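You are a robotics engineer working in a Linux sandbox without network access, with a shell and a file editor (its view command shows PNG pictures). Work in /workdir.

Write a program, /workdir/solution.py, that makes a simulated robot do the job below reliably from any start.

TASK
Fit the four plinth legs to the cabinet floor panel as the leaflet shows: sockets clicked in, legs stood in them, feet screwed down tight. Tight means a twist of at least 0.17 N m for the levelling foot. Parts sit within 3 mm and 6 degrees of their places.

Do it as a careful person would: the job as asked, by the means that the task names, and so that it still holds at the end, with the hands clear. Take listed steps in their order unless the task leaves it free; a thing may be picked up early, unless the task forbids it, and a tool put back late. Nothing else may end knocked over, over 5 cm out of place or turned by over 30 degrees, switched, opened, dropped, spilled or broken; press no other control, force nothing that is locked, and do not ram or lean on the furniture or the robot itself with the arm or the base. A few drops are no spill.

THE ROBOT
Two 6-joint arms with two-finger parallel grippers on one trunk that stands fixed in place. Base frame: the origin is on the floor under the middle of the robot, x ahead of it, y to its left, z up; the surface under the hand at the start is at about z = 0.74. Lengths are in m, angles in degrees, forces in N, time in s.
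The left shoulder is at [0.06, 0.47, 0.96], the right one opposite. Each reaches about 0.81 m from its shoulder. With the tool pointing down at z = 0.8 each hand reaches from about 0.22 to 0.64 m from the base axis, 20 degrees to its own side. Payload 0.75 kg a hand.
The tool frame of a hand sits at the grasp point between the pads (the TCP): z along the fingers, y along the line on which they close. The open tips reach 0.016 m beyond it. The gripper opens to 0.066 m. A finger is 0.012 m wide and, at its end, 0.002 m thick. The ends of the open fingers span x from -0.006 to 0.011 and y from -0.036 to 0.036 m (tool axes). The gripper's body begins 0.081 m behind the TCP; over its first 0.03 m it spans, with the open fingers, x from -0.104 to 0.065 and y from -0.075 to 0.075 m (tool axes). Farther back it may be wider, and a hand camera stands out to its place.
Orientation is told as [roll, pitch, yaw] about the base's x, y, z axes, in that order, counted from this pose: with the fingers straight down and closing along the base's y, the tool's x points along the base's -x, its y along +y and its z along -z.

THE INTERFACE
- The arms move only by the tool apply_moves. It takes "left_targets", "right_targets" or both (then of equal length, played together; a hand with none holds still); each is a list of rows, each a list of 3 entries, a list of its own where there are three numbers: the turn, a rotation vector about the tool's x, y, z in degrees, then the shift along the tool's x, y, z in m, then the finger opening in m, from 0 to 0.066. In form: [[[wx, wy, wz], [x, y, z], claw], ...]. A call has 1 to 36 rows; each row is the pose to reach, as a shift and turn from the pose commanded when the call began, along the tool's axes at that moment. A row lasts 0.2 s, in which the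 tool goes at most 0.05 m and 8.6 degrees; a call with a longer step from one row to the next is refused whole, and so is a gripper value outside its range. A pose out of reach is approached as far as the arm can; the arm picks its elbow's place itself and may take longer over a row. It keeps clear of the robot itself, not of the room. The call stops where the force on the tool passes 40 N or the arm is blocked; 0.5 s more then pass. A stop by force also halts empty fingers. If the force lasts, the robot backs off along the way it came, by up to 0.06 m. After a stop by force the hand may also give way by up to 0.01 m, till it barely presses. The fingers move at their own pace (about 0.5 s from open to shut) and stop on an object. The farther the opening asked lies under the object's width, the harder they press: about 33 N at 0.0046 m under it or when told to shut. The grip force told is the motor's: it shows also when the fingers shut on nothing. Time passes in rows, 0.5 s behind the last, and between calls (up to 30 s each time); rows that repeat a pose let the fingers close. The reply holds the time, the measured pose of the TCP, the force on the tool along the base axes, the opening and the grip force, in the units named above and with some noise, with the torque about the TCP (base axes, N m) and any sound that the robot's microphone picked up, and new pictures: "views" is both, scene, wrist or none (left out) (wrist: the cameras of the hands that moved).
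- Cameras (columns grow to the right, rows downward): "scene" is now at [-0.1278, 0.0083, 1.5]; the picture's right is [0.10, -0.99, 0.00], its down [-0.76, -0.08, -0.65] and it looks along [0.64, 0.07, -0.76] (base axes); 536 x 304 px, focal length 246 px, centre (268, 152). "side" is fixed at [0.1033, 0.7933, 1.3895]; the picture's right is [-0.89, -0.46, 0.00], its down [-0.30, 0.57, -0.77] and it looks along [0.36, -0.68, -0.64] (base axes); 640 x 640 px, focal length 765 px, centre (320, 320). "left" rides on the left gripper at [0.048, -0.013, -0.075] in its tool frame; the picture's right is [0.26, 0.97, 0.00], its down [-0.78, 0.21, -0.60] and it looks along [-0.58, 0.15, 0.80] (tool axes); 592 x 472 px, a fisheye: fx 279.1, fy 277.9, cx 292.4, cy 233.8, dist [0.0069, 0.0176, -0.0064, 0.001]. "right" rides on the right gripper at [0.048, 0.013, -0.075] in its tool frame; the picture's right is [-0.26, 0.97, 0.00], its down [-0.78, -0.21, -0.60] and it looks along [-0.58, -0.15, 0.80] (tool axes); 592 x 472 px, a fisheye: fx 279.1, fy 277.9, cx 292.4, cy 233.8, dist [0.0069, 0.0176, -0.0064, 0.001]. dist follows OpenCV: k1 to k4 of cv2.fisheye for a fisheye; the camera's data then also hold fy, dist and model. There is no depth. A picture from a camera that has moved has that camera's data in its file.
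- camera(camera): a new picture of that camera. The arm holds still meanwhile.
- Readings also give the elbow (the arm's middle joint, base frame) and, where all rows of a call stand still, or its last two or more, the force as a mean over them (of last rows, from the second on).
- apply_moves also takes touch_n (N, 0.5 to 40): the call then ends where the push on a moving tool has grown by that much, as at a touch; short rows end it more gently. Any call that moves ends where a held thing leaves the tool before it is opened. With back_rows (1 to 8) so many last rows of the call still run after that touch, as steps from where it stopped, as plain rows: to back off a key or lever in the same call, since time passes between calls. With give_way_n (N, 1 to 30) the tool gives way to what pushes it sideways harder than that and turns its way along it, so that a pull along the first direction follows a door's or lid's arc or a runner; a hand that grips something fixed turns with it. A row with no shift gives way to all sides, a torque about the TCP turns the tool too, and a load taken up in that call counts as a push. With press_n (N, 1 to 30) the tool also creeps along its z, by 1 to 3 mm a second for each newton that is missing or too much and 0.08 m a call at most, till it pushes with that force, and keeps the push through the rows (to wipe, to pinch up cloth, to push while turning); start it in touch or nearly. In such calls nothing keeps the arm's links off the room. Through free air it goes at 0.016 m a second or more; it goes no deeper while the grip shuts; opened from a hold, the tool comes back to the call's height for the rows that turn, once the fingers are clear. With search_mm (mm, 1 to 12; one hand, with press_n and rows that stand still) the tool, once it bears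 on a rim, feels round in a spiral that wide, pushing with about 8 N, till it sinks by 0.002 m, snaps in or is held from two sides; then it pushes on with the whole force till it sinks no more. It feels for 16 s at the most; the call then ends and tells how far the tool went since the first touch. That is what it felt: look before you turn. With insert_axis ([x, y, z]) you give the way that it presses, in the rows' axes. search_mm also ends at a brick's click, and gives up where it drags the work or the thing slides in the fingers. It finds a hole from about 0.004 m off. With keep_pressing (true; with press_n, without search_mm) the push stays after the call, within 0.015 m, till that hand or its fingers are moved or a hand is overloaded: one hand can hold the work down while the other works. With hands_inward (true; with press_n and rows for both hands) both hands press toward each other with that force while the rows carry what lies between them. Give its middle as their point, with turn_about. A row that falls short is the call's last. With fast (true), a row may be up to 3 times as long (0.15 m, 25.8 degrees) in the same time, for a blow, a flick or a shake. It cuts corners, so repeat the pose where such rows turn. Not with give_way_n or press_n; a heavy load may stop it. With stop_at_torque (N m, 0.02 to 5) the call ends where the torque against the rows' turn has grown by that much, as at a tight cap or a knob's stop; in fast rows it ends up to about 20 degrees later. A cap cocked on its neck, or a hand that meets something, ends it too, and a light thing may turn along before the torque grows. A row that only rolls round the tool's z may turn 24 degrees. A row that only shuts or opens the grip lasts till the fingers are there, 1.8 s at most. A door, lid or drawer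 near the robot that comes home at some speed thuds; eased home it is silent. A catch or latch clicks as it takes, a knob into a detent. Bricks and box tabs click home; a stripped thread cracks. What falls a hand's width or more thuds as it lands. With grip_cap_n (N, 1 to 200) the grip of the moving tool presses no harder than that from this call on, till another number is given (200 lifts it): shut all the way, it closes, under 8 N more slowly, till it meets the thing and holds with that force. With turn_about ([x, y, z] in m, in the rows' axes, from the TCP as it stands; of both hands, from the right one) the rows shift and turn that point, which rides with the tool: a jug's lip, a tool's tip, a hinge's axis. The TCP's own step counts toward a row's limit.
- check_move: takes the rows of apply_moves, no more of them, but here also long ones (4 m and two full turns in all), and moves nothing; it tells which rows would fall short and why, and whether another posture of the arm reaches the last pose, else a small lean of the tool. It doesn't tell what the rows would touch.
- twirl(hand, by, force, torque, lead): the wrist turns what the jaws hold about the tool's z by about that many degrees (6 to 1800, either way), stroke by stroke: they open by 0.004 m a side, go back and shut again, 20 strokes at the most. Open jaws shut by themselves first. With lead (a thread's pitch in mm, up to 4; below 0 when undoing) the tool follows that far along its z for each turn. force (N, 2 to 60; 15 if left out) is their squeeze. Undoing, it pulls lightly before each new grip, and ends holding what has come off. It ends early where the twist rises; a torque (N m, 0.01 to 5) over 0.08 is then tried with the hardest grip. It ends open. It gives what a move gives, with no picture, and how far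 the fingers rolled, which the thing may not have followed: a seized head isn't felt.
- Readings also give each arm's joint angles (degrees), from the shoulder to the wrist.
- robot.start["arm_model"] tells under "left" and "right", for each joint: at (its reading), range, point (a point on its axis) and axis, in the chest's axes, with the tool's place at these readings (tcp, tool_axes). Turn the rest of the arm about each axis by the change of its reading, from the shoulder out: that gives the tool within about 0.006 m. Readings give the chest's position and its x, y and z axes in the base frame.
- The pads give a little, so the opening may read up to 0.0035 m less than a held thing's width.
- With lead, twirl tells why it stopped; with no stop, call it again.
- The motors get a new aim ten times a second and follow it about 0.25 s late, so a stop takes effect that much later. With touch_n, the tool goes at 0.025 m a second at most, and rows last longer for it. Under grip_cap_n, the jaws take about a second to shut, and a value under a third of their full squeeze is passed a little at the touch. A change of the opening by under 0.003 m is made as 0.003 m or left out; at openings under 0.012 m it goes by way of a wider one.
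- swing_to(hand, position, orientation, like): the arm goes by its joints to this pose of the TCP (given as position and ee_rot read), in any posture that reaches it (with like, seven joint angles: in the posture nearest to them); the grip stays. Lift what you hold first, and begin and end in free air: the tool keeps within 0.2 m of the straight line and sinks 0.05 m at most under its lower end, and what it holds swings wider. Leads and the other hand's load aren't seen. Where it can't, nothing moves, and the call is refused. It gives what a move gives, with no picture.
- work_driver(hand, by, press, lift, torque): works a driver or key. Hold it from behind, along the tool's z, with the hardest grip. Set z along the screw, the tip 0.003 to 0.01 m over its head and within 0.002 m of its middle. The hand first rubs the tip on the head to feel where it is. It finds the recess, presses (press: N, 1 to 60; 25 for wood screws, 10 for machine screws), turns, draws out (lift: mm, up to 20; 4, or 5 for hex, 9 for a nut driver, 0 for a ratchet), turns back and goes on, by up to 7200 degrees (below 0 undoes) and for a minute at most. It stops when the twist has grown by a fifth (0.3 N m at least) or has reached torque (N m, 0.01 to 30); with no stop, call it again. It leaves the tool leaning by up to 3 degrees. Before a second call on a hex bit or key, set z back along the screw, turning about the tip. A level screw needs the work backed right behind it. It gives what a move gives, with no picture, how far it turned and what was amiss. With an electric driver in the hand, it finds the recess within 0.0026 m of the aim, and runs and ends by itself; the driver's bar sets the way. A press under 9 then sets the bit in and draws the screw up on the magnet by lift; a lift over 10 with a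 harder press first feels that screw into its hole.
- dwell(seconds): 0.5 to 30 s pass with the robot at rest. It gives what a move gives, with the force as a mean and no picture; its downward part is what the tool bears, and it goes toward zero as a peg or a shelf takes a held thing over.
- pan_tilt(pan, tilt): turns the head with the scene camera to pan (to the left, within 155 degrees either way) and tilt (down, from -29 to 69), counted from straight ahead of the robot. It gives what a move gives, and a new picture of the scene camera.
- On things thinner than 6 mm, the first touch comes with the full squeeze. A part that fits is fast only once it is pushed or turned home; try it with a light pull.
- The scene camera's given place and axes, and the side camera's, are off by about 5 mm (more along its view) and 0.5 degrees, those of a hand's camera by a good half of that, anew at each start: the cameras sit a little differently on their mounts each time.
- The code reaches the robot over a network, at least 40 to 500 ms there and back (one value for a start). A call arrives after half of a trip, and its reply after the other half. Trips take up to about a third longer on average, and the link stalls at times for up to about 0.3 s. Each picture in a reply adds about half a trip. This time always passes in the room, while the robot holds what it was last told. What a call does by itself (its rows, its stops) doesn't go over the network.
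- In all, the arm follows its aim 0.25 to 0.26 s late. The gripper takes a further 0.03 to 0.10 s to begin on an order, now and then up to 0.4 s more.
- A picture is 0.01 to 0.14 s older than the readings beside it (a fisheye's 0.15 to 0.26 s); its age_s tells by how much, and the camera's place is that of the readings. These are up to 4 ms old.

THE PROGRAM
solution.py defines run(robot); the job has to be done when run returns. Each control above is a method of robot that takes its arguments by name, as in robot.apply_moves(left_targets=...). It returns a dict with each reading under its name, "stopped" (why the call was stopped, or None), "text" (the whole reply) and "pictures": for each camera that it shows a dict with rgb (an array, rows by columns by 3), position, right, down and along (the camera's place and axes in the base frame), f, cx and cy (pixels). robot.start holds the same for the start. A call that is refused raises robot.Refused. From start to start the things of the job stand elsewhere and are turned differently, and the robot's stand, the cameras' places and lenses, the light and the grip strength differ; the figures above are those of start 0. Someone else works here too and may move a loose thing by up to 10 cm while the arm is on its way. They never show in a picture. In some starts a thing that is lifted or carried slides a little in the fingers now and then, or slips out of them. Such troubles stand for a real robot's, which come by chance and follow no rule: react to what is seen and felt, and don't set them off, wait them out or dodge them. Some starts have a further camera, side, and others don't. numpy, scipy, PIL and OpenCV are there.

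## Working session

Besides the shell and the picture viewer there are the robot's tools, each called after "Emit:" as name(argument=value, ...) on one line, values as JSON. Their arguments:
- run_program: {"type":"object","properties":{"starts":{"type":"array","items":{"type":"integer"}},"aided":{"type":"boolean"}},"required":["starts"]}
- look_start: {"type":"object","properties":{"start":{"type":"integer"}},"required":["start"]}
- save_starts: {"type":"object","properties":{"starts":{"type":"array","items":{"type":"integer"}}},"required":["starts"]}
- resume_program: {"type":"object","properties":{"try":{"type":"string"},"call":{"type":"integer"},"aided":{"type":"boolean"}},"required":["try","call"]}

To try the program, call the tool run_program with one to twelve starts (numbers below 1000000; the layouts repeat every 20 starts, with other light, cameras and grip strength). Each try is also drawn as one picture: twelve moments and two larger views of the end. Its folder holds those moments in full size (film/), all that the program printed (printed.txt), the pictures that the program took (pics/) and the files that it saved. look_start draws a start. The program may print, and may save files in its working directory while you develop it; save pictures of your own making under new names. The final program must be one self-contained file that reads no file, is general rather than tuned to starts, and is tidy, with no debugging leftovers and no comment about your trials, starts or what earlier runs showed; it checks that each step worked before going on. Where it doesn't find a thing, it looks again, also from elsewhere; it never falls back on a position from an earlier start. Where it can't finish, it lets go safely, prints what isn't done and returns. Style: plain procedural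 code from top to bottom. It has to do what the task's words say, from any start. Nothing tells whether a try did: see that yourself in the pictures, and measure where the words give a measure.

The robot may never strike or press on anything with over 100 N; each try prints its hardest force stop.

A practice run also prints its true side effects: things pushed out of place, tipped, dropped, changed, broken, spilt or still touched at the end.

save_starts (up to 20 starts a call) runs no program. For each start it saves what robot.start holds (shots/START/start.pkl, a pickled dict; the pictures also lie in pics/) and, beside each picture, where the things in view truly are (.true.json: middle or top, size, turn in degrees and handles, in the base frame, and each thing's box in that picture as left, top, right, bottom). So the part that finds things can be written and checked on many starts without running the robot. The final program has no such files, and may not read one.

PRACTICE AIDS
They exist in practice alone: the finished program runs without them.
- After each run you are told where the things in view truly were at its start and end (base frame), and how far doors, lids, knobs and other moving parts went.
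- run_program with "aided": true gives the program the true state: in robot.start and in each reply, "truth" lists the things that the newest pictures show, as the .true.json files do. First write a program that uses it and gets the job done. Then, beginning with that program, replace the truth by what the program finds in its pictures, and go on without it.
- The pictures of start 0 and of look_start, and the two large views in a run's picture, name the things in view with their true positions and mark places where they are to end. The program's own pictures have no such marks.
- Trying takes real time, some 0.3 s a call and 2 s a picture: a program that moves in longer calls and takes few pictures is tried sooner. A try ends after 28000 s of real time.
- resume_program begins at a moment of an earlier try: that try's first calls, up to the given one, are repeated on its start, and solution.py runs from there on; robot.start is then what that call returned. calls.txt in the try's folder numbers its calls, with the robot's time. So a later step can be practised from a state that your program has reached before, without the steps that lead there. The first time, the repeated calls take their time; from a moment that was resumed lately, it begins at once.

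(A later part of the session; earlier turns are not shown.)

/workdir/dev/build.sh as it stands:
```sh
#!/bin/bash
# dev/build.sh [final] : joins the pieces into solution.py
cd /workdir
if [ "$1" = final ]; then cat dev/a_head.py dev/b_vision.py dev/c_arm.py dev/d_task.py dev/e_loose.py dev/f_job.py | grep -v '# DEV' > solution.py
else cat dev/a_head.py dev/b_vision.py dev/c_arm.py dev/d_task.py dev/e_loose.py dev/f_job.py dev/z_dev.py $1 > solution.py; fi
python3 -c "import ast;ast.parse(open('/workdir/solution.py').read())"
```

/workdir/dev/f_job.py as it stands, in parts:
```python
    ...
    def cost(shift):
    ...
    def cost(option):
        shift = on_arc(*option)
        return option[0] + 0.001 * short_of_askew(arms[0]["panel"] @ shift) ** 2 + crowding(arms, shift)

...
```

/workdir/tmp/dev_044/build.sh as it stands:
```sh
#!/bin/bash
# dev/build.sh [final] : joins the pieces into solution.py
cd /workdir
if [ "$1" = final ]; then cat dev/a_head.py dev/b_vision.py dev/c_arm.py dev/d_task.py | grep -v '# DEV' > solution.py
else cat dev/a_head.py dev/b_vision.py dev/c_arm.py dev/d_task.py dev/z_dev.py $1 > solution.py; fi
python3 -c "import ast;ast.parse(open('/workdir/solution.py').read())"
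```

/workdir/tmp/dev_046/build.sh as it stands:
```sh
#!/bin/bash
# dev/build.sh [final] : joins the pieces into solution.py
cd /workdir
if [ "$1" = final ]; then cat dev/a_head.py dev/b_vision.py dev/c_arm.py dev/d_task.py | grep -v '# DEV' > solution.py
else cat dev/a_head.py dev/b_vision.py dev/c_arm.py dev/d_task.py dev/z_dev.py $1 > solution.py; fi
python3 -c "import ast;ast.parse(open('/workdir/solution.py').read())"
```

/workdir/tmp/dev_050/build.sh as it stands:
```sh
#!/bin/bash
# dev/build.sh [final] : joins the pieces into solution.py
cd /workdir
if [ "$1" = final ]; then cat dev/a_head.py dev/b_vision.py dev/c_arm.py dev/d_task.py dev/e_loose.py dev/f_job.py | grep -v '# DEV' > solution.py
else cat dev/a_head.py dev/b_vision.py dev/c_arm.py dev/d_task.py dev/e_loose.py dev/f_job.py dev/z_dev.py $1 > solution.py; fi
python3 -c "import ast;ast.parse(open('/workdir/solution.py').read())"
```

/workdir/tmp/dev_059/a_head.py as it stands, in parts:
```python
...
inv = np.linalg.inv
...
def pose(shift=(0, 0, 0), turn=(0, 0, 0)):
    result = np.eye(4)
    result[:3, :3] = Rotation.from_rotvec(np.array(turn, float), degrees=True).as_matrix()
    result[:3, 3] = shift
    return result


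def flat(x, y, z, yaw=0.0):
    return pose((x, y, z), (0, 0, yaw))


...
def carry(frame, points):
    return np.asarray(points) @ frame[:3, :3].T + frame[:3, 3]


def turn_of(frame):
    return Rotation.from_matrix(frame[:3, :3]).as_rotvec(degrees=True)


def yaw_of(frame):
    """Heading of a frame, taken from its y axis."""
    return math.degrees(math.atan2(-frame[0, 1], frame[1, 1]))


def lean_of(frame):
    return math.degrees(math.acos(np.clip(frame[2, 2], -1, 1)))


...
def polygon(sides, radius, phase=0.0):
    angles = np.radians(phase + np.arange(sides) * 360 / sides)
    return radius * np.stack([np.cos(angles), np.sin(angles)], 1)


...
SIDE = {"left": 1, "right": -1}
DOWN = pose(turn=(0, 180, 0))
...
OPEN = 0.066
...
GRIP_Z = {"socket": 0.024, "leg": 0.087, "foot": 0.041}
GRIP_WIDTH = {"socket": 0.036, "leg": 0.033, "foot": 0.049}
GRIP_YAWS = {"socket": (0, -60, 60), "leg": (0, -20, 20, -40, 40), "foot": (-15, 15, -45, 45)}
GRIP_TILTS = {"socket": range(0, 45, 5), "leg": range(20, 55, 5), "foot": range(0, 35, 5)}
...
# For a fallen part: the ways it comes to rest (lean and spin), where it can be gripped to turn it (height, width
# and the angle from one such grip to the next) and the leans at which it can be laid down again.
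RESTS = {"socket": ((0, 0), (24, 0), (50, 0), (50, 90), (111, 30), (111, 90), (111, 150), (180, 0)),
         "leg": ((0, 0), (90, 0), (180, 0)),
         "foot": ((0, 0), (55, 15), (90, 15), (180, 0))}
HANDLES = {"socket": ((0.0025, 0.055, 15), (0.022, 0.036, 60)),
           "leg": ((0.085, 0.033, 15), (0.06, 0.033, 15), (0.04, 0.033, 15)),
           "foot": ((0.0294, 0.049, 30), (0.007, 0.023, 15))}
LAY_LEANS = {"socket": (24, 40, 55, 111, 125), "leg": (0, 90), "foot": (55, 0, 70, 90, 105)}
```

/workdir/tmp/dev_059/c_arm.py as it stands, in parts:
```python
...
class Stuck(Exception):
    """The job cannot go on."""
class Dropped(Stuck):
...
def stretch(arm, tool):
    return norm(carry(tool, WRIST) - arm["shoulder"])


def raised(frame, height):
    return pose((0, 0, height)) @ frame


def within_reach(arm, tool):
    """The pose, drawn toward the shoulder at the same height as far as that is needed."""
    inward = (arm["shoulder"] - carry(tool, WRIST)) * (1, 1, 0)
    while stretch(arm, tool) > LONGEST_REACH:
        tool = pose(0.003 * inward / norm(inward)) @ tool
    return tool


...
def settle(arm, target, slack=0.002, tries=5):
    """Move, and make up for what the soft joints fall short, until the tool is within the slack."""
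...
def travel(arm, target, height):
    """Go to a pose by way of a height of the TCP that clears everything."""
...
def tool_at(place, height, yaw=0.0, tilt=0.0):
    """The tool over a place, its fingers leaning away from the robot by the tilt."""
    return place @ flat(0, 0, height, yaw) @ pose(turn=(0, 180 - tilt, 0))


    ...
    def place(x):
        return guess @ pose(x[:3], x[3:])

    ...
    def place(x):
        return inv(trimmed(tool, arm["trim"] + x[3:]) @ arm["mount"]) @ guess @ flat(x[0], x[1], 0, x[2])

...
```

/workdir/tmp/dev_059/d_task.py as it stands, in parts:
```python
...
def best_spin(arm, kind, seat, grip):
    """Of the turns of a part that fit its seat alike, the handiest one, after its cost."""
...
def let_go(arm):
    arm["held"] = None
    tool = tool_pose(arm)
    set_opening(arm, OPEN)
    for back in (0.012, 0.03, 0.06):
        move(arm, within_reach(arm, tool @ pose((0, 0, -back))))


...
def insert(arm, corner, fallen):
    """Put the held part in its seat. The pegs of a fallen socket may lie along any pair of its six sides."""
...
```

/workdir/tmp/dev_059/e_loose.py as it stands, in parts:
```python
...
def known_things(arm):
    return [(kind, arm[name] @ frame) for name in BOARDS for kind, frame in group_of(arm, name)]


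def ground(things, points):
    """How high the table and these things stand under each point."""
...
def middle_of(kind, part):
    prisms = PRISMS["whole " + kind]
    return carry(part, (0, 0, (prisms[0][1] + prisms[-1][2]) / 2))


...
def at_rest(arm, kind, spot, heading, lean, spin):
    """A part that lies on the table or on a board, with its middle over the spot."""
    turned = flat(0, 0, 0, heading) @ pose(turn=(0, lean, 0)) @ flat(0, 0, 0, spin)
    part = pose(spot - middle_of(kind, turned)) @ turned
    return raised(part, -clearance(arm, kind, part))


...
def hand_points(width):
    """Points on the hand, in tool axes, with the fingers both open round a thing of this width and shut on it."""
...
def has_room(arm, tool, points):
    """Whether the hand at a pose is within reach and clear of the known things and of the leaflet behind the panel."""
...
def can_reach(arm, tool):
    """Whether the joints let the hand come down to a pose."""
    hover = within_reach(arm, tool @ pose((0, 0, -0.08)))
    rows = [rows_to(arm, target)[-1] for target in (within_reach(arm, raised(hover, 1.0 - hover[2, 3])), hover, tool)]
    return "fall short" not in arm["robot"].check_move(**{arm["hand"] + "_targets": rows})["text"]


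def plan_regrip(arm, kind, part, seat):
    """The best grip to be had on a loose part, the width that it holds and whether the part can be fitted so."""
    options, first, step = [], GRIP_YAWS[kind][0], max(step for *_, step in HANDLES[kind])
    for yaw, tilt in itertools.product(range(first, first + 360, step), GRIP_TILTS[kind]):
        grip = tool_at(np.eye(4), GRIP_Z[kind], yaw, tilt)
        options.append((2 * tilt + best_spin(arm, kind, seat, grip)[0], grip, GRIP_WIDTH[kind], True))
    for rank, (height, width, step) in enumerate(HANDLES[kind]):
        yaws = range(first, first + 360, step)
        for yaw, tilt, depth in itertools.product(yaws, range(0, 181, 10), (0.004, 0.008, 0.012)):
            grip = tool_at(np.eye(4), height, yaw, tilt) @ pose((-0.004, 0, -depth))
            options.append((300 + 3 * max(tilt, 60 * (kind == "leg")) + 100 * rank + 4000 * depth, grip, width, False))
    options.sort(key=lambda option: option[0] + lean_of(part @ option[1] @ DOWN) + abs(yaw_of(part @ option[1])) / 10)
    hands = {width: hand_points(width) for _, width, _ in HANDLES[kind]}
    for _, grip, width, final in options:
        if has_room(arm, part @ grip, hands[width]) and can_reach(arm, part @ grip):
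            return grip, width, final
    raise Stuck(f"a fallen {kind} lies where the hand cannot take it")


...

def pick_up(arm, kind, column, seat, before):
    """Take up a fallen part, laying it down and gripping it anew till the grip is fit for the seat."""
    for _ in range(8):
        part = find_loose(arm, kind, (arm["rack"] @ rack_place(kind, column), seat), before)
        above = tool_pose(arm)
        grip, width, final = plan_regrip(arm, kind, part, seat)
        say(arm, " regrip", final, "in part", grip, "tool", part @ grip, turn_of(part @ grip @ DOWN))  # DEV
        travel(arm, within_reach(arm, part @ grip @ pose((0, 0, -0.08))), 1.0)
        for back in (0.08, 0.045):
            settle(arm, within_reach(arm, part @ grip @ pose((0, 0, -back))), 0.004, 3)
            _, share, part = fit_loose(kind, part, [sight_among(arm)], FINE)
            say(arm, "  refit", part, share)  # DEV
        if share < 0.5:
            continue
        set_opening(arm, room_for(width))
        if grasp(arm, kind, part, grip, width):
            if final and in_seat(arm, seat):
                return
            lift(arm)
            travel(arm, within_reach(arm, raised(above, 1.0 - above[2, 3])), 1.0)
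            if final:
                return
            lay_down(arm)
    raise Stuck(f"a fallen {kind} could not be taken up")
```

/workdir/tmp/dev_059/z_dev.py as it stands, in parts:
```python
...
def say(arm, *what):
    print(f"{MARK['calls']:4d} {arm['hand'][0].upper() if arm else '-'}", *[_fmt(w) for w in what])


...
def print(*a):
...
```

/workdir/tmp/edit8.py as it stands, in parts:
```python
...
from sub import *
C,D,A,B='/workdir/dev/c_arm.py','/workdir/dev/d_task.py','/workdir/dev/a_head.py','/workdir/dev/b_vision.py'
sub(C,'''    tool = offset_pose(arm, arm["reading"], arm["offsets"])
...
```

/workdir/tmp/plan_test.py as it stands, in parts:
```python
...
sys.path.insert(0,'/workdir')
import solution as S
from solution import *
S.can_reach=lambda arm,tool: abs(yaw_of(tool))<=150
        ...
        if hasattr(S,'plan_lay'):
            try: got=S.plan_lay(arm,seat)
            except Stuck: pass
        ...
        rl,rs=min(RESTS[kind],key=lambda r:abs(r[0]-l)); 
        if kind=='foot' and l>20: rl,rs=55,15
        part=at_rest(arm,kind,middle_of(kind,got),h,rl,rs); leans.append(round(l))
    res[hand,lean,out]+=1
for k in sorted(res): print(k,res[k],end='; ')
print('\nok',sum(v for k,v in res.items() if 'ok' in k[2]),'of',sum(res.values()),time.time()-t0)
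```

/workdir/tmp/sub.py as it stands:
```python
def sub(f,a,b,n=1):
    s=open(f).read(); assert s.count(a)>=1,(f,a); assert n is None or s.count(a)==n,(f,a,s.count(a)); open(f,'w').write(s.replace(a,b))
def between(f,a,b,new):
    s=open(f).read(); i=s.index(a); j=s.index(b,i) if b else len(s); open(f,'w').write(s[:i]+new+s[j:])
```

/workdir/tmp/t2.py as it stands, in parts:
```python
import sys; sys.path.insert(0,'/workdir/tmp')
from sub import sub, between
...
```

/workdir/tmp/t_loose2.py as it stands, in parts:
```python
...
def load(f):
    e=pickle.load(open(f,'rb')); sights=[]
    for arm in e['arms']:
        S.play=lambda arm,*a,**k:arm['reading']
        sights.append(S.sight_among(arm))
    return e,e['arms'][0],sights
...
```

```bash
cd /workdir && cp dev/e_loose.py tmp/e_loose_059.py && cat > tmp/t3.py <<'EOF'
import sys; sys.path.insert(0,'/workdir/tmp')
from sub import sub, between
E='/workdir/dev/e_loose.py'; A='/workdir/dev/a_head.py'
between(E,'def plan_regrip(arm','def pick_up(arm','''def fitting_grips(kind):
    """The grips, as the tool's pose in the part's frame, in which a part can be fitted, each after its tilt."""
    first, step = GRIP_YAWS[kind][0], max(step for *_, step in HANDLES[kind])
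    return [(tilt, tool_at(np.eye(4), GRIP_Z[kind], yaw, tilt))
            for yaw in range(first, first + 360, step) for tilt in GRIP_TILTS[kind]]


def plan_regrip(arm, kind, part, seat):
    """The best grip to be had on a loose part, the width that it holds and whether the part can be fitted so."""
    options = [(2 * tilt + best_spin(arm, kind, seat, grip)[0], grip, GRIP_WIDTH[kind], True)
               for tilt, grip in fitting_grips(kind)]
    for rank, (height, width, step) in enumerate(HANDLES[kind]):
        yaws = range(GRIP_YAWS[kind][0], GRIP_YAWS[kind][0] + 360, step)
        for yaw, tilt, depth in itertools.product(yaws, range(0, 181, 10), (0.004, 0.008, 0.012)):
            grip = tool_at(np.eye(4), height, yaw, tilt) @ pose((-0.004, 0, -depth))
            options.append((300 + 3 * max(tilt, 60 * (kind == "leg")) + 100 * rank + 4000 * depth, grip, width, False))
    options.sort(key=lambda option: option[0] + lean_of(part @ option[1] @ DOWN) + abs(yaw_of(part @ option[1])) / 10)
    hands = {width: hand_points(width) for _, width, _ in HANDLES[kind]}
    for _, grip, width, final in options:
        if has_room(arm, part @ grip, hands[width]) and can_reach(arm, part @ grip):
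            return grip, width, final
    raise Stuck(f"a fallen {kind} lies where the hand cannot take it")


def places_to_lay(arm, lean):
    """The free places on the boards for the held part at this lean, each after its ease for the next grip."""
    (kind, grip), places = arm["held"], []
    hand, things = hand_points(GRIP_WIDTH[kind]), known_things(arm)
    spots = [carry(arm["panel"], (x, SIDE[arm["hand"]] * y, 0)) for x in (-0.07, -0.03, 0.01)
             for y in np.linspace(-0.04, 0.12, 5)]
    spots += [carry(arm["rack"], (x, 0, 0)) for x in (-0.04, 0.043) if kind == "foot"]
    for spot, heading in itertools.product(spots, range(-180, 180, 15)):
        part = at_rest(arm, kind, spot, heading, lean, -yaw_of(inv(grip)))
        ends = carry(part, [(0, 0, 0), (0, 0, GRIP_Z[kind])])
        around = np.vstack([end + np.c_[polygon(16, radius), np.zeros(16)] for end in ends for radius in (0.02, 0.045)])
        if np.ptp(ground(things, around)) < 0.001:
            places.append((stretch(arm, tool_at(flat(*ends[1], heading), 0.004, 0, -40)), part))
    return [part for _, part in sorted(places, key=lambda place: place[0])]


def plan_lay(arm, seat):
    (kind, grip), hand, spare = arm["held"], hand_points(OPEN), None
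    grips = [g for _, g in fitting_grips(kind) if best_spin(arm, kind, seat, g)[0] < 100]
    fingers = hand_points(GRIP_WIDTH[kind] + 0.008)
    for lean in LAY_LEANS[kind]:
        for part in places_to_lay(arm, lean):
            tool = raised(part @ inv(grip), 0.002)
            if has_room(arm, tool, hand) and can_reach(arm, tool):
                spare = part if spare is None else spare
                heading = math.degrees(math.atan2(part[1, 2], part[0, 2]))
                rest = at_rest(arm, kind, middle_of(kind, part), heading, *((55, 15) if 20 < lean < 120 else (lean, 0)))
                if any(has_room(arm, rest @ g, fingers) and can_reach(arm, rest @ g) for g in grips):
                    return part
    if spare is None:
        raise Stuck(f"a fallen {kind} cannot be turned upright")
    return spare


def lay_down(arm):
    pass


''')
sub(A,'"foot": (55, 0, 70, 90, 105)}','"foot": (55, 0, 70, 90, 105, 180)}')
EOF
cp dev/a_head.py tmp/a_head_059.py; python3 tmp/t3.py && dev/build.sh final && timeout 570 python3 tmp/plan_test.py foot 80
```

```text
('left', 0, 'ok0') 8; ('left', 55, 'nogrip0') 1; ('left', 55, 'ok0') 7; ('left', 55, 'ok1') 1; ('left', 90, 'nogrip0') 3; ('left', 90, 'ok1') 4; ('left', 180, 'ok1') 7; ('right', 0, 'ok0') 8; ('right', 55, 'nogrip0') 1; ('right', 55, 'ok0') 3; ('right', 55, 'ok1') 2; ('right', 90, 'nogrip0') 1; ('right', 90, 'ok1') 5; ('right', 180, 'nogrip0') 1; ('right', 180, 'ok1') 6; ('right', 180, 'ok2') 1; 
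ok 52 of 59 30.266407251358032
```

```bash
cd /workdir && python3 -c "
import pickle
s=pickle.load(open('shots/3/start.pkl','rb'))
for h in ('left','right'): print(s['arm_model'][h]['range'])"; grep -h -E " (regrip|lay) " runs/05[1-4]*/trace.txt | sed -E 's/.*(regrip|lay).*<[^>]*yaw ([-0-9.]+)[^>]*> \[[^]]*\]$/\1 \2/' | sort -k2 -n | awk '{printf "%s ", $2}'; echo; cat dev/x_rec.py; cat dev/rec2.sh
```

```text
[[-175.0, 175.0], [-104.0, 70.0], [0.0, 0.0], [2.0, 178.0], [-175.0, 175.0], [-105.0, 126.0], [-175.0, 175.0]]
[[-175.0, 175.0], [-104.0, 70.0], [0.0, 0.0], [2.0, 178.0], [-175.0, 175.0], [-105.0, 126.0], [-175.0, 175.0]]
-164.5 -162.3 -156.5 -127.5 -110.0 -107.2 -106.7 -91.0 -90.4 -90.3 -90.3 -90.2 -90.1 -90.0 -90.0 -89.9 -89.8 -89.8 -89.7 -89.5 -88.8 -76.0 -75.2 -75.1 -75.1 -74.9 -74.5 -74.3 -72.7 -69.7 -61.3 -45.2 -45.0 -45.0 -44.9 -43.6 -30.5 -30.0 -25.6 -22.9 -21.9 -15.1 -12.9 -12.1 -7.5 -2.5 -0.2 1.5 2.1 3.3 5.8 6.0 7.0 7.1 8.0 11.6 16.5 20.0 30.4 43.7 43.9 57.0 59.7 59.8 60.0 60.0 60.0 60.4 68.0 72.7 75.4 76.6 79.1 84.3 152.4 158.5 


_insert, _fit, _dropped = insert, fit, set()


def insert(arm, corner, fallen):
    import random
    kind = arm["held"][0]
    rnd = random.Random(int(arm["robot"].start["left_position"][0] * 1e4) * 100 + len(arm["fitted"]) + SEED)
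    if (kind, corner) not in _dropped and rnd.random() < CHANCE[kind]:
        _dropped.add((kind, corner))
        tool, u = tool_pose(arm), rnd.uniform(*SPAN)
        top = raised(tool, CARRY_Z[kind] - tool[2, 3])
        if u > 1.15:
            line_up(arm, corner)
        elif u > 1.0:
            travel(arm, within_reach(arm, over_seat(arm, seat_pose(arm, corner), 0.035) @ pose((0.0 if kind == "leg" else -0.04, 0, 0))), CARRY_Z[kind])
        else:
            move(arm, within_reach(arm, raised(tool, (CARRY_Z[kind] - tool[2, 3]) * min(1, u / 0.6))))
            if u > 0.6:
                goal = over_seat(arm, seat_pose(arm, corner), 0.035)
                move(arm, within_reach(arm, pose(np.r_[(goal - top)[:2, 3] * min(1, (u - 0.6) / 0.4), 0]) @ top))
        say(arm, "practice drop", u)
        arm["held"] = None
        set_opening(arm, OPEN)
        raise Dropped("practice")
    _insert(arm, corner, fallen)


SEED, SPAN, CHANCE = 2, (0.45, 1.45), {"socket": 0.3, "leg": 0.0, "foot": 1.0}
#!/bin/bash
for d in /workdir/runs/$1_start${2:-*}; do echo "== $(basename $d)"; sed -n '/practice\|DROPPED/,$p' $d/trace.txt | grep "practice\|DROPPED\|loose\|truth\|regrip\|refit\| lay \|Stopped\|Done\|stopped in\|FAILED\|gap [0-9]\|gap -[0-6]\.\|Error" | grep -v "it sank\|truth.*0.76[47]\]\|truth.*0.816\]\|truth.*0.865\]\|refit.* 0.[6789].$\|refit.* 1.00$\|stretch" | sed 's/Not done.*//; s/\[(.*//; s/in part/p/; s/levelling //' | cut -c1-${3:-150}; done
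```

```bash
cd /workdir && cat > tmp/t4.py <<'EOF'
import sys; sys.path.insert(0,'/workdir/tmp')
from sub import sub, between
E='/workdir/dev/e_loose.py'
between(E,'def fitting_grips(','def plan_regrip(','''def fitting_grips(arm, kind, seat):
    """The grips in which a part can be fitted, as the tool's pose in the part's frame, each after its cost."""
    first, step = GRIP_YAWS[kind][0], max(step for *_, step in HANDLES[kind])
    grips = [(tilt, tool_at(np.eye(4), GRIP_Z[kind], yaw, tilt))
             for yaw in range(first, first + 360, step) for tilt in GRIP_TILTS[kind]]
    return [(2 * tilt + best_spin(arm, kind, seat, grip)[0], grip) for tilt, grip in grips]


''')
sub(E,'''    options = [(2 * tilt + best_spin(arm, kind, seat, grip)[0], grip, GRIP_WIDTH[kind], True)
               for tilt, grip in fitting_grips(kind)]
''','''    options = [(cost, grip, GRIP_WIDTH[kind], True) for cost, grip in fitting_grips(arm, kind, seat)]
''')
between(E,'def places_to_lay(','def pick_up(','''def places_to_lay(arm, kind, lean):
    """The free spots on the boards and the headings for a part at this lean, the handiest first."""
    things, places = known_things(arm), []
    spots = [carry(arm["panel"], (x, SIDE[arm["hand"]] * y, 0)) for x in (-0.07, -0.03, 0.01)
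             for y in np.linspace(-0.04, 0.12, 5)]
    spots += [carry(arm["rack"], (x, 0, 0)) for x in (-0.04, 0.043) if kind == "foot"]
    for spot, heading in itertools.product(spots, range(-135, 136, 15)):
        ends = carry(at_rest(arm, kind, spot, heading, lean, 0), [(0, 0, 0), (0, 0, GRIP_Z[kind])])
        around = np.vstack([end + np.c_[polygon(16, radius), np.zeros(16)] for end in ends for radius in (0.02, 0.045)])
        if np.ptp(ground(things, around)) < 0.001:
            next_grip = tool_at(flat(*ends[1], heading), 0.004, 0, -40)
            places.append((stretch(arm, next_grip) + (abs(heading) > 90), spot, heading))
    return [(spot, heading) for _, spot, heading in sorted(places, key=lambda place: place[0])]


def plan_lay(arm, seat):
    """The tool's pose that lays the held part on a board: best where a grip fit for the seat can follow,
    else as upright as the hand can."""
    (kind, held), spares = arm["held"], []
    wide, narrow = hand_points(OPEN), hand_points(GRIP_WIDTH[kind])
    grips = [grip for cost, grip in fitting_grips(arm, kind, seat) if cost < TURNING_COST]
    for lean in LAY_LEANS[kind]:
        rest = min(RESTS[kind], key=lambda rest: abs(rest[0] - lean))
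        for spot, heading in places_to_lay(arm, kind, lean):
            tool = raised(at_rest(arm, kind, spot, heading, lean, -yaw_of(inv(held))) @ inv(held), 0.002)
            if has_room(arm, tool, wide):
                spares.append(tool)
                laid = at_rest(arm, kind, spot, heading, *rest)
                following = [laid @ grip for grip in grips if has_room(arm, laid @ grip, narrow)]
                if following and can_reach(arm, tool) and any(can_reach(arm, other) for other in following):
                    return tool
    for tool in spares:
        if can_reach(arm, tool):
            return tool
    raise Stuck(f"a fallen {kind} cannot be turned upright")


def lay_down(arm, tool):
    say(arm, " lay", lean_of(tool @ arm["held"][1]), tool, turn_of(tool @ DOWN))  # DEV
    travel(arm, within_reach(arm, raised(tool, 0.04)), 1.0)
    settle(arm, raised(tool, 0.01), 0.003, 3)
    settle(arm, raised(tool, -0.001), 0.002, 3)
    let_go(arm)


''')
sub(E,'            lay_down(arm)\n','            lay_down(arm, plan_lay(arm, seat))\n')
sub(E,'''            options.append((300 + 3 * max(tilt, 60 * (kind == "leg")) + 100 * rank + 4000 * depth, grip, width, False))''',
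'''            cost = TURNING_COST + 3 * max(tilt, 60 * (kind == "leg")) + 100 * rank + 4000 * depth
            options.append((cost, grip, width, False))''')
A='/workdir/dev/a_head.py'
sub(A,'''105, 180)}
''','''105, 180)}
TURNING_COST = 300
''')
sub(A,'''# and the angle from one such grip to the next) and the leans at which it can be laid down again.''','''# and the angle from one such grip to the next), the leans at which it can be laid down again and what that costs.''')
T='/workdir/tmp/plan_test.py'
sub(T,'got=S.plan_lay(arm,seat)','got=S.plan_lay(arm,seat)@inv(grip)')
sub(T,'<=150','<=140')
sub(T,"import solution as S\nfrom solution import *","import importlib\nS=importlib.import_module(sys.argv[3]); globals().update({k:v for k,v in vars(S).items() if k[0]!='_'})")
sub(T,"        if kind=='foot' and l>20: rl,rs=55,15\n","")
sub(T,"for k in sorted(res): print(k,res[k],end='; ')","for k in sorted(res):\n    if 'ok' not in k[2]: print(k,res[k],end='; ')")
EOF
python3 tmp/t4.py && dev/build.sh final && cat tmp/dev_059/[a-f]_*.py | grep -v '# DEV' > old059.py && for k in foot leg socket; do (timeout 280 python3 tmp/plan_test.py $k 70 old059 > tmp/o_$k.txt 2>&1 &  timeout 280 python3 tmp/plan_test.py $k 70 solution > tmp/n_$k.txt 2>&1; wait); echo "== $k"; cat tmp/o_$k.txt tmp/n_$k.txt; done; rm old059.py
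```

```text
== foot
('left', 55, 'nogrip0') 1; ('left', 90, 'nogrip0') 4; ('left', 180, 'nolay') 3; ('right', 55, 'nogrip0') 1; ('right', 90, 'loop') 2; ('right', 90, 'nogrip0') 1; ('right', 180, 'nogrip0') 1; ('right', 180, 'nolay') 5; 
ok 33 of 51 26.10913109779358
('left', 55, 'nogrip0') 1; ('left', 90, 'nogrip0') 4; ('left', 180, 'loop') 2; ('right', 55, 'nogrip0') 1; ('right', 90, 'nogrip0') 1; ('right', 180, 'loop') 1; ('right', 180, 'nogrip0') 1; 
ok 40 of 51 51.79197382926941
== leg
('left', 90, 'nogrip0') 4; ('right', 90, 'nogrip0') 1; 
ok 30 of 35 20.311347484588623
('left', 90, 'nogrip0') 4; ('right', 90, 'nogrip0') 1; 
ok 30 of 35 22.149245977401733
== socket
('left', 111, 'nogrip0') 2; ('right', 111, 'nogrip0') 1; 
ok 31 of 34 7.83758807182312
('left', 111, 'nogrip0') 2; ('right', 111, 'nogrip0') 1; 
ok 31 of 34 10.005170345306396
```

```bash
cd /workdir && sed -i 's/^SEED, SPAN, CHANCE = .*/SEED, SPAN, CHANCE = 5, (0.3, 1.45), {"socket": 0.25, "leg": 0.15, "foot": 0.5}/' dev/x_rec.py && dev/build.sh dev/x_rec.py
```

```text
(no output)
```

Emit:
run_program(starts=[235,205,3,9,14,0], aided=true)

```text
start 235: the program ran to its end; ended at 2196 s after 1258 calls; force stops 1, the hardest at 40 N; side effects: none; picture: runs/060_start235/film.png
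truly, at the start (base frame, m): cabinet floor panel middle [0.501, 0.049, 0.749], turned -82.0 degrees; plinth leg middle [0.584, 0.453, 0.796], turned -92.0 degrees; plinth leg middle [0.567, -0.305, 0.796], turned -97.0 degrees; plinth leg middle [0.582, 0.371, 0.796], turned -92.0 degrees; plinth leg middle [0.557, -0.386, 0.796], turned -97.0 degrees; leg socket middle [0.415, 0.457, 0.776], turned -92.0 degrees; levelling foot middle [0.499, 0.455, 0.764], turned -92.0 degrees; leg socket middle [0.398, -0.284, 0.776], turned -97.0 degrees; levelling foot middle [0.482, -0.295, 0.764], turned -97.0 degrees; leg socket middle [0.412, 0.375, 0.776], turned -92.0 degrees; levelling foot middle [0.497, 0.373, 0.764], turned -92.0 degrees; leg socket middle [0.388, -0.366, 0.776], turned -97.0 degrees; levelling foot middle [0.472, -0.376, 0.764], turned -97.0 degrees; parts rack middle [0.498, 0.414, 0.754], turned -92.0 degrees
truly, at the end (base frame, m): cabinet floor panel middle [0.501, 0.039, 0.749], turned -104.0 degrees; plinth leg middle [0.46, 0.209, 0.816], turned -104.0 degrees; plinth leg middle [0.542, -0.132, 0.816], turned -105.0 degrees; plinth leg middle [0.619, 0.169, 0.816], turned -104.0 degrees; plinth leg middle [0.384, -0.091, 0.816], turned -105.0 degrees; leg socket middle [0.619, 0.169, 0.767], turned -104.0 degrees; levelling foot middle [0.46, 0.209, 0.865], turned -14.0 degrees; leg socket middle [0.384, -0.091, 0.767], turned -105.0 degrees; levelling foot middle [0.542, -0.132, 0.865], turned 135.0 degrees; leg socket middle [0.46, 0.209, 0.767], turned -104.0 degrees; levelling foot middle [0.619, 0.169, 0.865], turned -104.0 degrees; leg socket middle [0.543, -0.132, 0.767], turned -105.0 degrees; levelling foot middle [0.384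, -0.091, 0.865], turned 134.0 degrees; parts rack middle [0.487, 0.416, 0.754], turned -91.0 degrees; parts rack middle [0.469, -0.338, 0.754], turned -96.0 degrees
Done: four sockets are clicked in, four legs stand in them and four feet are tight.

start 205: the program ran to its end; ended at 1345 s after 767 calls; force stops 0; side effects: cl foot2 on the floor; picture: runs/060_start205/film.png
truly, at the start (base frame, m): cabinet floor panel middle [0.5, 0.036, 0.749], turned -96.0 degrees; plinth leg middle [0.538, 0.437, 0.796], turned -113.0 degrees; plinth leg middle [0.519, -0.289, 0.796], turned -94.0 degrees; plinth leg middle [0.506, 0.362, 0.796], turned -113.0 degrees; plinth leg middle [0.513, -0.371, 0.796], turned -94.0 degrees; leg socket middle [0.381, 0.504, 0.776], turned -113.0 degrees; levelling foot middle [0.46, 0.471, 0.764], turned -113.0 degrees; leg socket middle [0.349, -0.278, 0.776], turned -94.0 degrees; levelling foot middle [0.434, -0.283, 0.764], turned -94.0 degrees; leg socket middle [0.349, 0.429, 0.776], turned -113.0 degrees; levelling foot middle [0.428, 0.395, 0.764], turned -113.0 degrees; leg socket middle [0.344, -0.359, 0.776], turned -94.0 degrees; levelling foot middle [0.428, -0.365, 0.764], turned -94.0 degrees; parts rack middle [0.444, 0.433, 0.754], turned -113.0 degrees
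truly, at the end (base frame, m): cabinet floor panel middle [0.416, 0.06, 0.749], turned -105.0 degrees; plinth leg middle [0.376, 0.231, 0.816], turned -104.0 degrees; plinth leg middle [0.456, -0.11, 0.816], turned -104.0 degrees; plinth leg middle [0.534, 0.19, 0.816], turned -104.0 degrees; plinth leg middle [0.298, -0.069, 0.816], turned -104.0 degrees; leg socket middle [0.534, 0.19, 0.767], turned -104.0 degrees; levelling foot middle [0.455, 0.472, 0.764], turned -113.0 degrees; leg socket middle [0.298, -0.069, 0.767], turned -105.0 degrees; levelling foot middle [0.428, -0.286, 0.764], turned -93.0 degrees; leg socket middle [0.375, 0.231, 0.767], turned -104.0 degrees; levelling foot middle [-1.157, 0.256, 0.019], turned 173.0 degrees; leg socket middle [0.457, -0.11, 0.767], turned -105.0 degrees; levelling foot middle [0.424, -0.368, 0.764], turned -93.0 degrees; parts rack middle [0.439, 0.434, 0.754], turned -113.0 degrees; parts rack middle [0.425, -0.327, 0.754], turned -93.0 degrees
Stopped: a fallen foot is not to be found. Not done: far left foot, far right foot, near left foot, near right foot.

start 3: the program ran to its end; ended at 1256 s after 739 calls; force stops 0; side effects: none; picture: runs/060_start3/film.png
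truly, at the start (base frame, m): cabinet floor panel middle [0.463, 0.045, 0.749], turned -94.0 degrees; plinth leg middle [0.553, 0.471, 0.796], turned -78.0 degrees; plinth leg middle [0.59, -0.283, 0.796], turned -83.0 degrees; plinth leg middle [0.569, 0.391, 0.796], turned -78.0 degrees; plinth leg middle [0.6, -0.364, 0.796], turned -83.0 degrees; leg socket middle [0.386, 0.436, 0.776], turned -78.0 degrees; levelling foot middle [0.469, 0.453, 0.764], turned -78.0 degrees; leg socket middle [0.421, -0.303, 0.776], turned -83.0 degrees; levelling foot middle [0.506, -0.293, 0.764], turned -83.0 degrees; leg socket middle [0.403, 0.355, 0.776], turned -78.0 degrees; levelling foot middle [0.486, 0.373, 0.764], turned -78.0 degrees; leg socket middle [0.431, -0.384, 0.776], turned -83.0 degrees; levelling foot middle [0.515, -0.374, 0.764], turned -83.0 degrees; parts rack middle [0.478, 0.413, 0.754], turned -78.0 degrees; parts rack middle [0.51, -0.333, 0.754], turned -83.0 degrees
truly, at the end (base frame, m): cabinet floor panel middle [0.407, 0.054, 0.749], turned -106.0 degrees; plinth leg middle [0.37, 0.225, 0.816], turned -46.0 degrees; plinth leg middle [0.443, -0.118, 0.816], turned -106.0 degrees; plinth leg middle [0.528, 0.18, 0.816], turned -46.0 degrees; plinth leg middle [0.285, -0.073, 0.816], turned -107.0 degrees; leg socket middle [0.528, 0.18, 0.767], turned -105.0 degrees; levelling foot middle [0.466, 0.454, 0.764], turned -79.0 degrees; leg socket middle [0.285, -0.073, 0.767], turned -105.0 degrees; levelling foot middle [0.627, 0.055, 0.759], turned 17.0 degrees; leg socket middle [0.37, 0.225, 0.767], turned -106.0 degrees; levelling foot middle [0.528, 0.18, 0.865], turned -47.0 degrees; leg socket middle [0.443, -0.118, 0.767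], turned -106.0 degrees; levelling foot middle [0.513, -0.375, 0.764], turned -83.0 degrees; parts rack middle [0.474, 0.415, 0.754], turned -79.0 degrees; parts rack middle [0.507, -0.334, 0.754], turned -83.0 degrees
Stopped: a fallen foot lies where the hand cannot take it. Not done: far right foot, near left foot, near right foot.

start 9: the program ran to its end; ended at 794 s after 459 calls; force stops 0; side effects: none; picture: runs/060_start9/film.png
truly, at the start (base frame, m): cabinet floor panel middle [0.472, 0.041, 0.749], turned -89.0 degrees; plinth leg middle [0.609, 0.445, 0.796], turned -85.0 degrees; plinth leg middle [0.5, -0.29, 0.796], turned -94.0 degrees; plinth leg middle [0.617, 0.363, 0.796], turned -85.0 degrees; plinth leg middle [0.494, -0.372, 0.796], turned -94.0 degrees; leg socket middle [0.44, 0.43, 0.776], turned -85.0 degrees; levelling foot middle [0.525, 0.437, 0.764], turned -85.0 degrees; leg socket middle [0.33, -0.278, 0.776], turned -94.0 degrees; levelling foot middle [0.415, -0.284, 0.764], turned -94.0 degrees; leg socket middle [0.447, 0.348, 0.776], turned -85.0 degrees; levelling foot middle [0.532, 0.356, 0.764], turned -85.0 degrees; leg socket middle [0.325, -0.36, 0.776], turned -94.0 degrees; levelling foot middle [0.409, -0.366, 0.764], turned -94.0 degrees; parts rack middle [0.528, 0.397, 0.754], turned -85.0 degrees; parts rack middle [0.412, -0.325, 0.754], turned -94.0 degrees
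truly, at the end (base frame, m): cabinet floor panel middle [0.415, 0.068, 0.749], turned -104.0 degrees; plinth leg middle [0.928, 0.473, 0.757], turned 15.0 degrees; plinth leg middle [0.456, -0.102, 0.816], turned -104.0 degrees; plinth leg middle [0.532, 0.198, 0.816], turned -104.0 degrees; plinth leg middle [0.494, -0.372, 0.796], turned -93.0 degrees; leg socket middle [0.532, 0.198, 0.767], turned -104.0 degrees; levelling foot middle [0.522, 0.439, 0.764], turned -85.0 degrees; leg socket middle [0.297, -0.062, 0.767], turned -104.0 degrees; levelling foot middle [0.414, -0.285, 0.764], turned -94.0 degrees; leg socket middle [0.373, 0.238, 0.767], turned -104.0 degrees; levelling foot middle [0.529, 0.357, 0.764], turned -85.0 degrees; leg socket middle [0.456, -0.102, 0.767], turned -104.0 degrees; levelling foot middle [0.409, -0.367, 0.764], turned -93.0 degrees; parts rack middle [0.411, -0.326, 0.754], turned -93.0 degrees; parts rack middle [0.525, 0.398, 0.754], turned -85.0 degrees
Stopped: a fallen leg is not to be found. Not done: near left leg, near right leg, far left foot, far right foot, near left foot, near right foot.

start 14: the program ran to its end; ended at 2026 s after 1074 calls; force stops 0; side effects: none; picture: runs/060_start14/film.png
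truly, at the start (base frame, m): cabinet floor panel middle [0.507, 0.057, 0.749], turned -82.0 degrees; plinth leg middle [0.556, 0.46, 0.796], turned -91.0 degrees; plinth leg middle [0.563, -0.256, 0.796], turned -95.0 degrees; plinth leg middle [0.555, 0.378, 0.796], turned -91.0 degrees; plinth leg middle [0.555, -0.337, 0.796], turned -95.0 degrees; leg socket middle [0.386, 0.462, 0.776], turned -91.0 degrees; levelling foot middle [0.471, 0.461, 0.764], turned -91.0 degrees; leg socket middle [0.394, -0.24, 0.776], turned -95.0 degrees; levelling foot middle [0.479, -0.248, 0.764], turned -95.0 degrees; leg socket middle [0.385, 0.38, 0.776], turned -91.0 degrees; levelling foot middle [0.47, 0.379, 0.764], turned -91.0 degrees; leg socket middle [0.386, -0.321, 0.776], turned -95.0 degrees; levelling foot middle [0.471, -0.329, 0.764], turned -95.0 degrees; parts rack middle [0.471, 0.42, 0.754], turned -91.0 degrees; parts rack middle [0.475, -0.289, 0.754], turned -95.0 degrees
truly, at the end (base frame, m): cabinet floor panel middle [0.501, 0.038, 0.749], turned -104.0 degrees; plinth leg middle [0.458, 0.208, 0.816], turned -104.0 degrees; plinth leg middle [0.544, -0.132, 0.816], turned -103.0 degrees; plinth leg middle [0.617, 0.169, 0.816], turned -103.0 degrees; plinth leg middle [0.385, -0.093, 0.816], turned -104.0 degrees; leg socket middle [0.617, 0.169, 0.767], turned -103.0 degrees; levelling foot middle [0.458, 0.208, 0.865], turned 166.0 degrees; leg socket middle [0.385, -0.093, 0.767], turned -104.0 degrees; levelling foot middle [0.544, -0.132, 0.865], turned -103.0 degrees; leg socket middle [0.458, 0.208, 0.767], turned -104.0 degrees; levelling foot middle [0.617, 0.169, 0.865], turned -104.0 degrees; leg socket middle [0.544, -0.132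, 0.767], turned -103.0 degrees; levelling foot middle [0.385, -0.093, 0.865], turned -104.0 degrees; parts rack middle [0.466, 0.421, 0.754], turned -91.0 degrees; parts rack middle [0.468, -0.292, 0.754], turned -95.0 degrees
Done: four sockets are clicked in, four legs stand in them and four feet are tight.

start 0: the program ran to its end; ended at 159 s after 98 calls; force stops 0; side effects: none; picture: runs/060_start0/film.png
truly, at the start (base frame, m): cabinet floor panel middle [0.529, 0.057, 0.749], turned -81.0 degrees; plinth leg middle [0.558, 0.435, 0.796], turned -107.0 degrees; plinth leg middle [0.542, -0.249, 0.796], turned -77.0 degrees; plinth leg middle [0.534, 0.357, 0.796], turned -107.0 degrees; plinth leg middle [0.56, -0.329, 0.796], turned -77.0 degrees; leg socket middle [0.396, 0.485, 0.776], turned -107.0 degrees; levelling foot middle [0.477, 0.46, 0.764], turned -107.0 degrees; leg socket middle [0.376, -0.287, 0.776], turned -77.0 degrees; levelling foot middle [0.459, -0.268, 0.764], turned -77.0 degrees; leg socket middle [0.371, 0.407, 0.776], turned -107.0 degrees; levelling foot middle [0.452, 0.382, 0.764], turned -107.0 degrees; leg socket middle [0.394, -0.367, 0.776], turned -77.0 degrees; levelling foot middle [0.477, -0.348, 0.764], turned -77.0 degrees; parts rack middle [0.465, 0.421, 0.754], turned -107.0 degrees; parts rack middle [0.468, -0.308, 0.754], turned -77.0 degrees
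truly, at the end (base frame, m): cabinet floor panel middle [0.529, 0.057, 0.749], turned -81.0 degrees; plinth leg middle [0.558, 0.435, 0.796], turned -107.0 degrees; plinth leg middle [0.542, -0.249, 0.796], turned -77.0 degrees; plinth leg middle [0.534, 0.357, 0.796], turned -107.0 degrees; plinth leg middle [0.56, -0.329, 0.796], turned -77.0 degrees; leg socket middle [0.396, 0.485, 0.776], turned -107.0 degrees; levelling foot middle [0.477, 0.46, 0.764], turned -107.0 degrees; leg socket middle [0.376, -0.287, 0.776], turned -77.0 degrees; levelling foot middle [0.459, -0.268, 0.764], turned -77.0 degrees; leg socket middle [0.28, 0.318, 0.764], turned 159.0 degrees; levelling foot middle [0.452, 0.382, 0.764], turned -107.0 degrees; leg socket middle [0.394, -0.367, 0.776], turned -77.0 degrees; levelling foot middle [0.477, -0.348, 0.764], turned -77.0 degrees; parts rack middle [0.465, 0.421, 0.754], turned -107.0 degrees; parts rack middle [0.468, -0.308, 0.754], turned -77.0 degrees
Stopped: a fallen socket is not to be found. Not done: near left socket, near right socket, far left socket, far right socket, far left leg, far right leg, near left leg, near right leg, far left foot, far right foot, near left foot, near right foot.
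```

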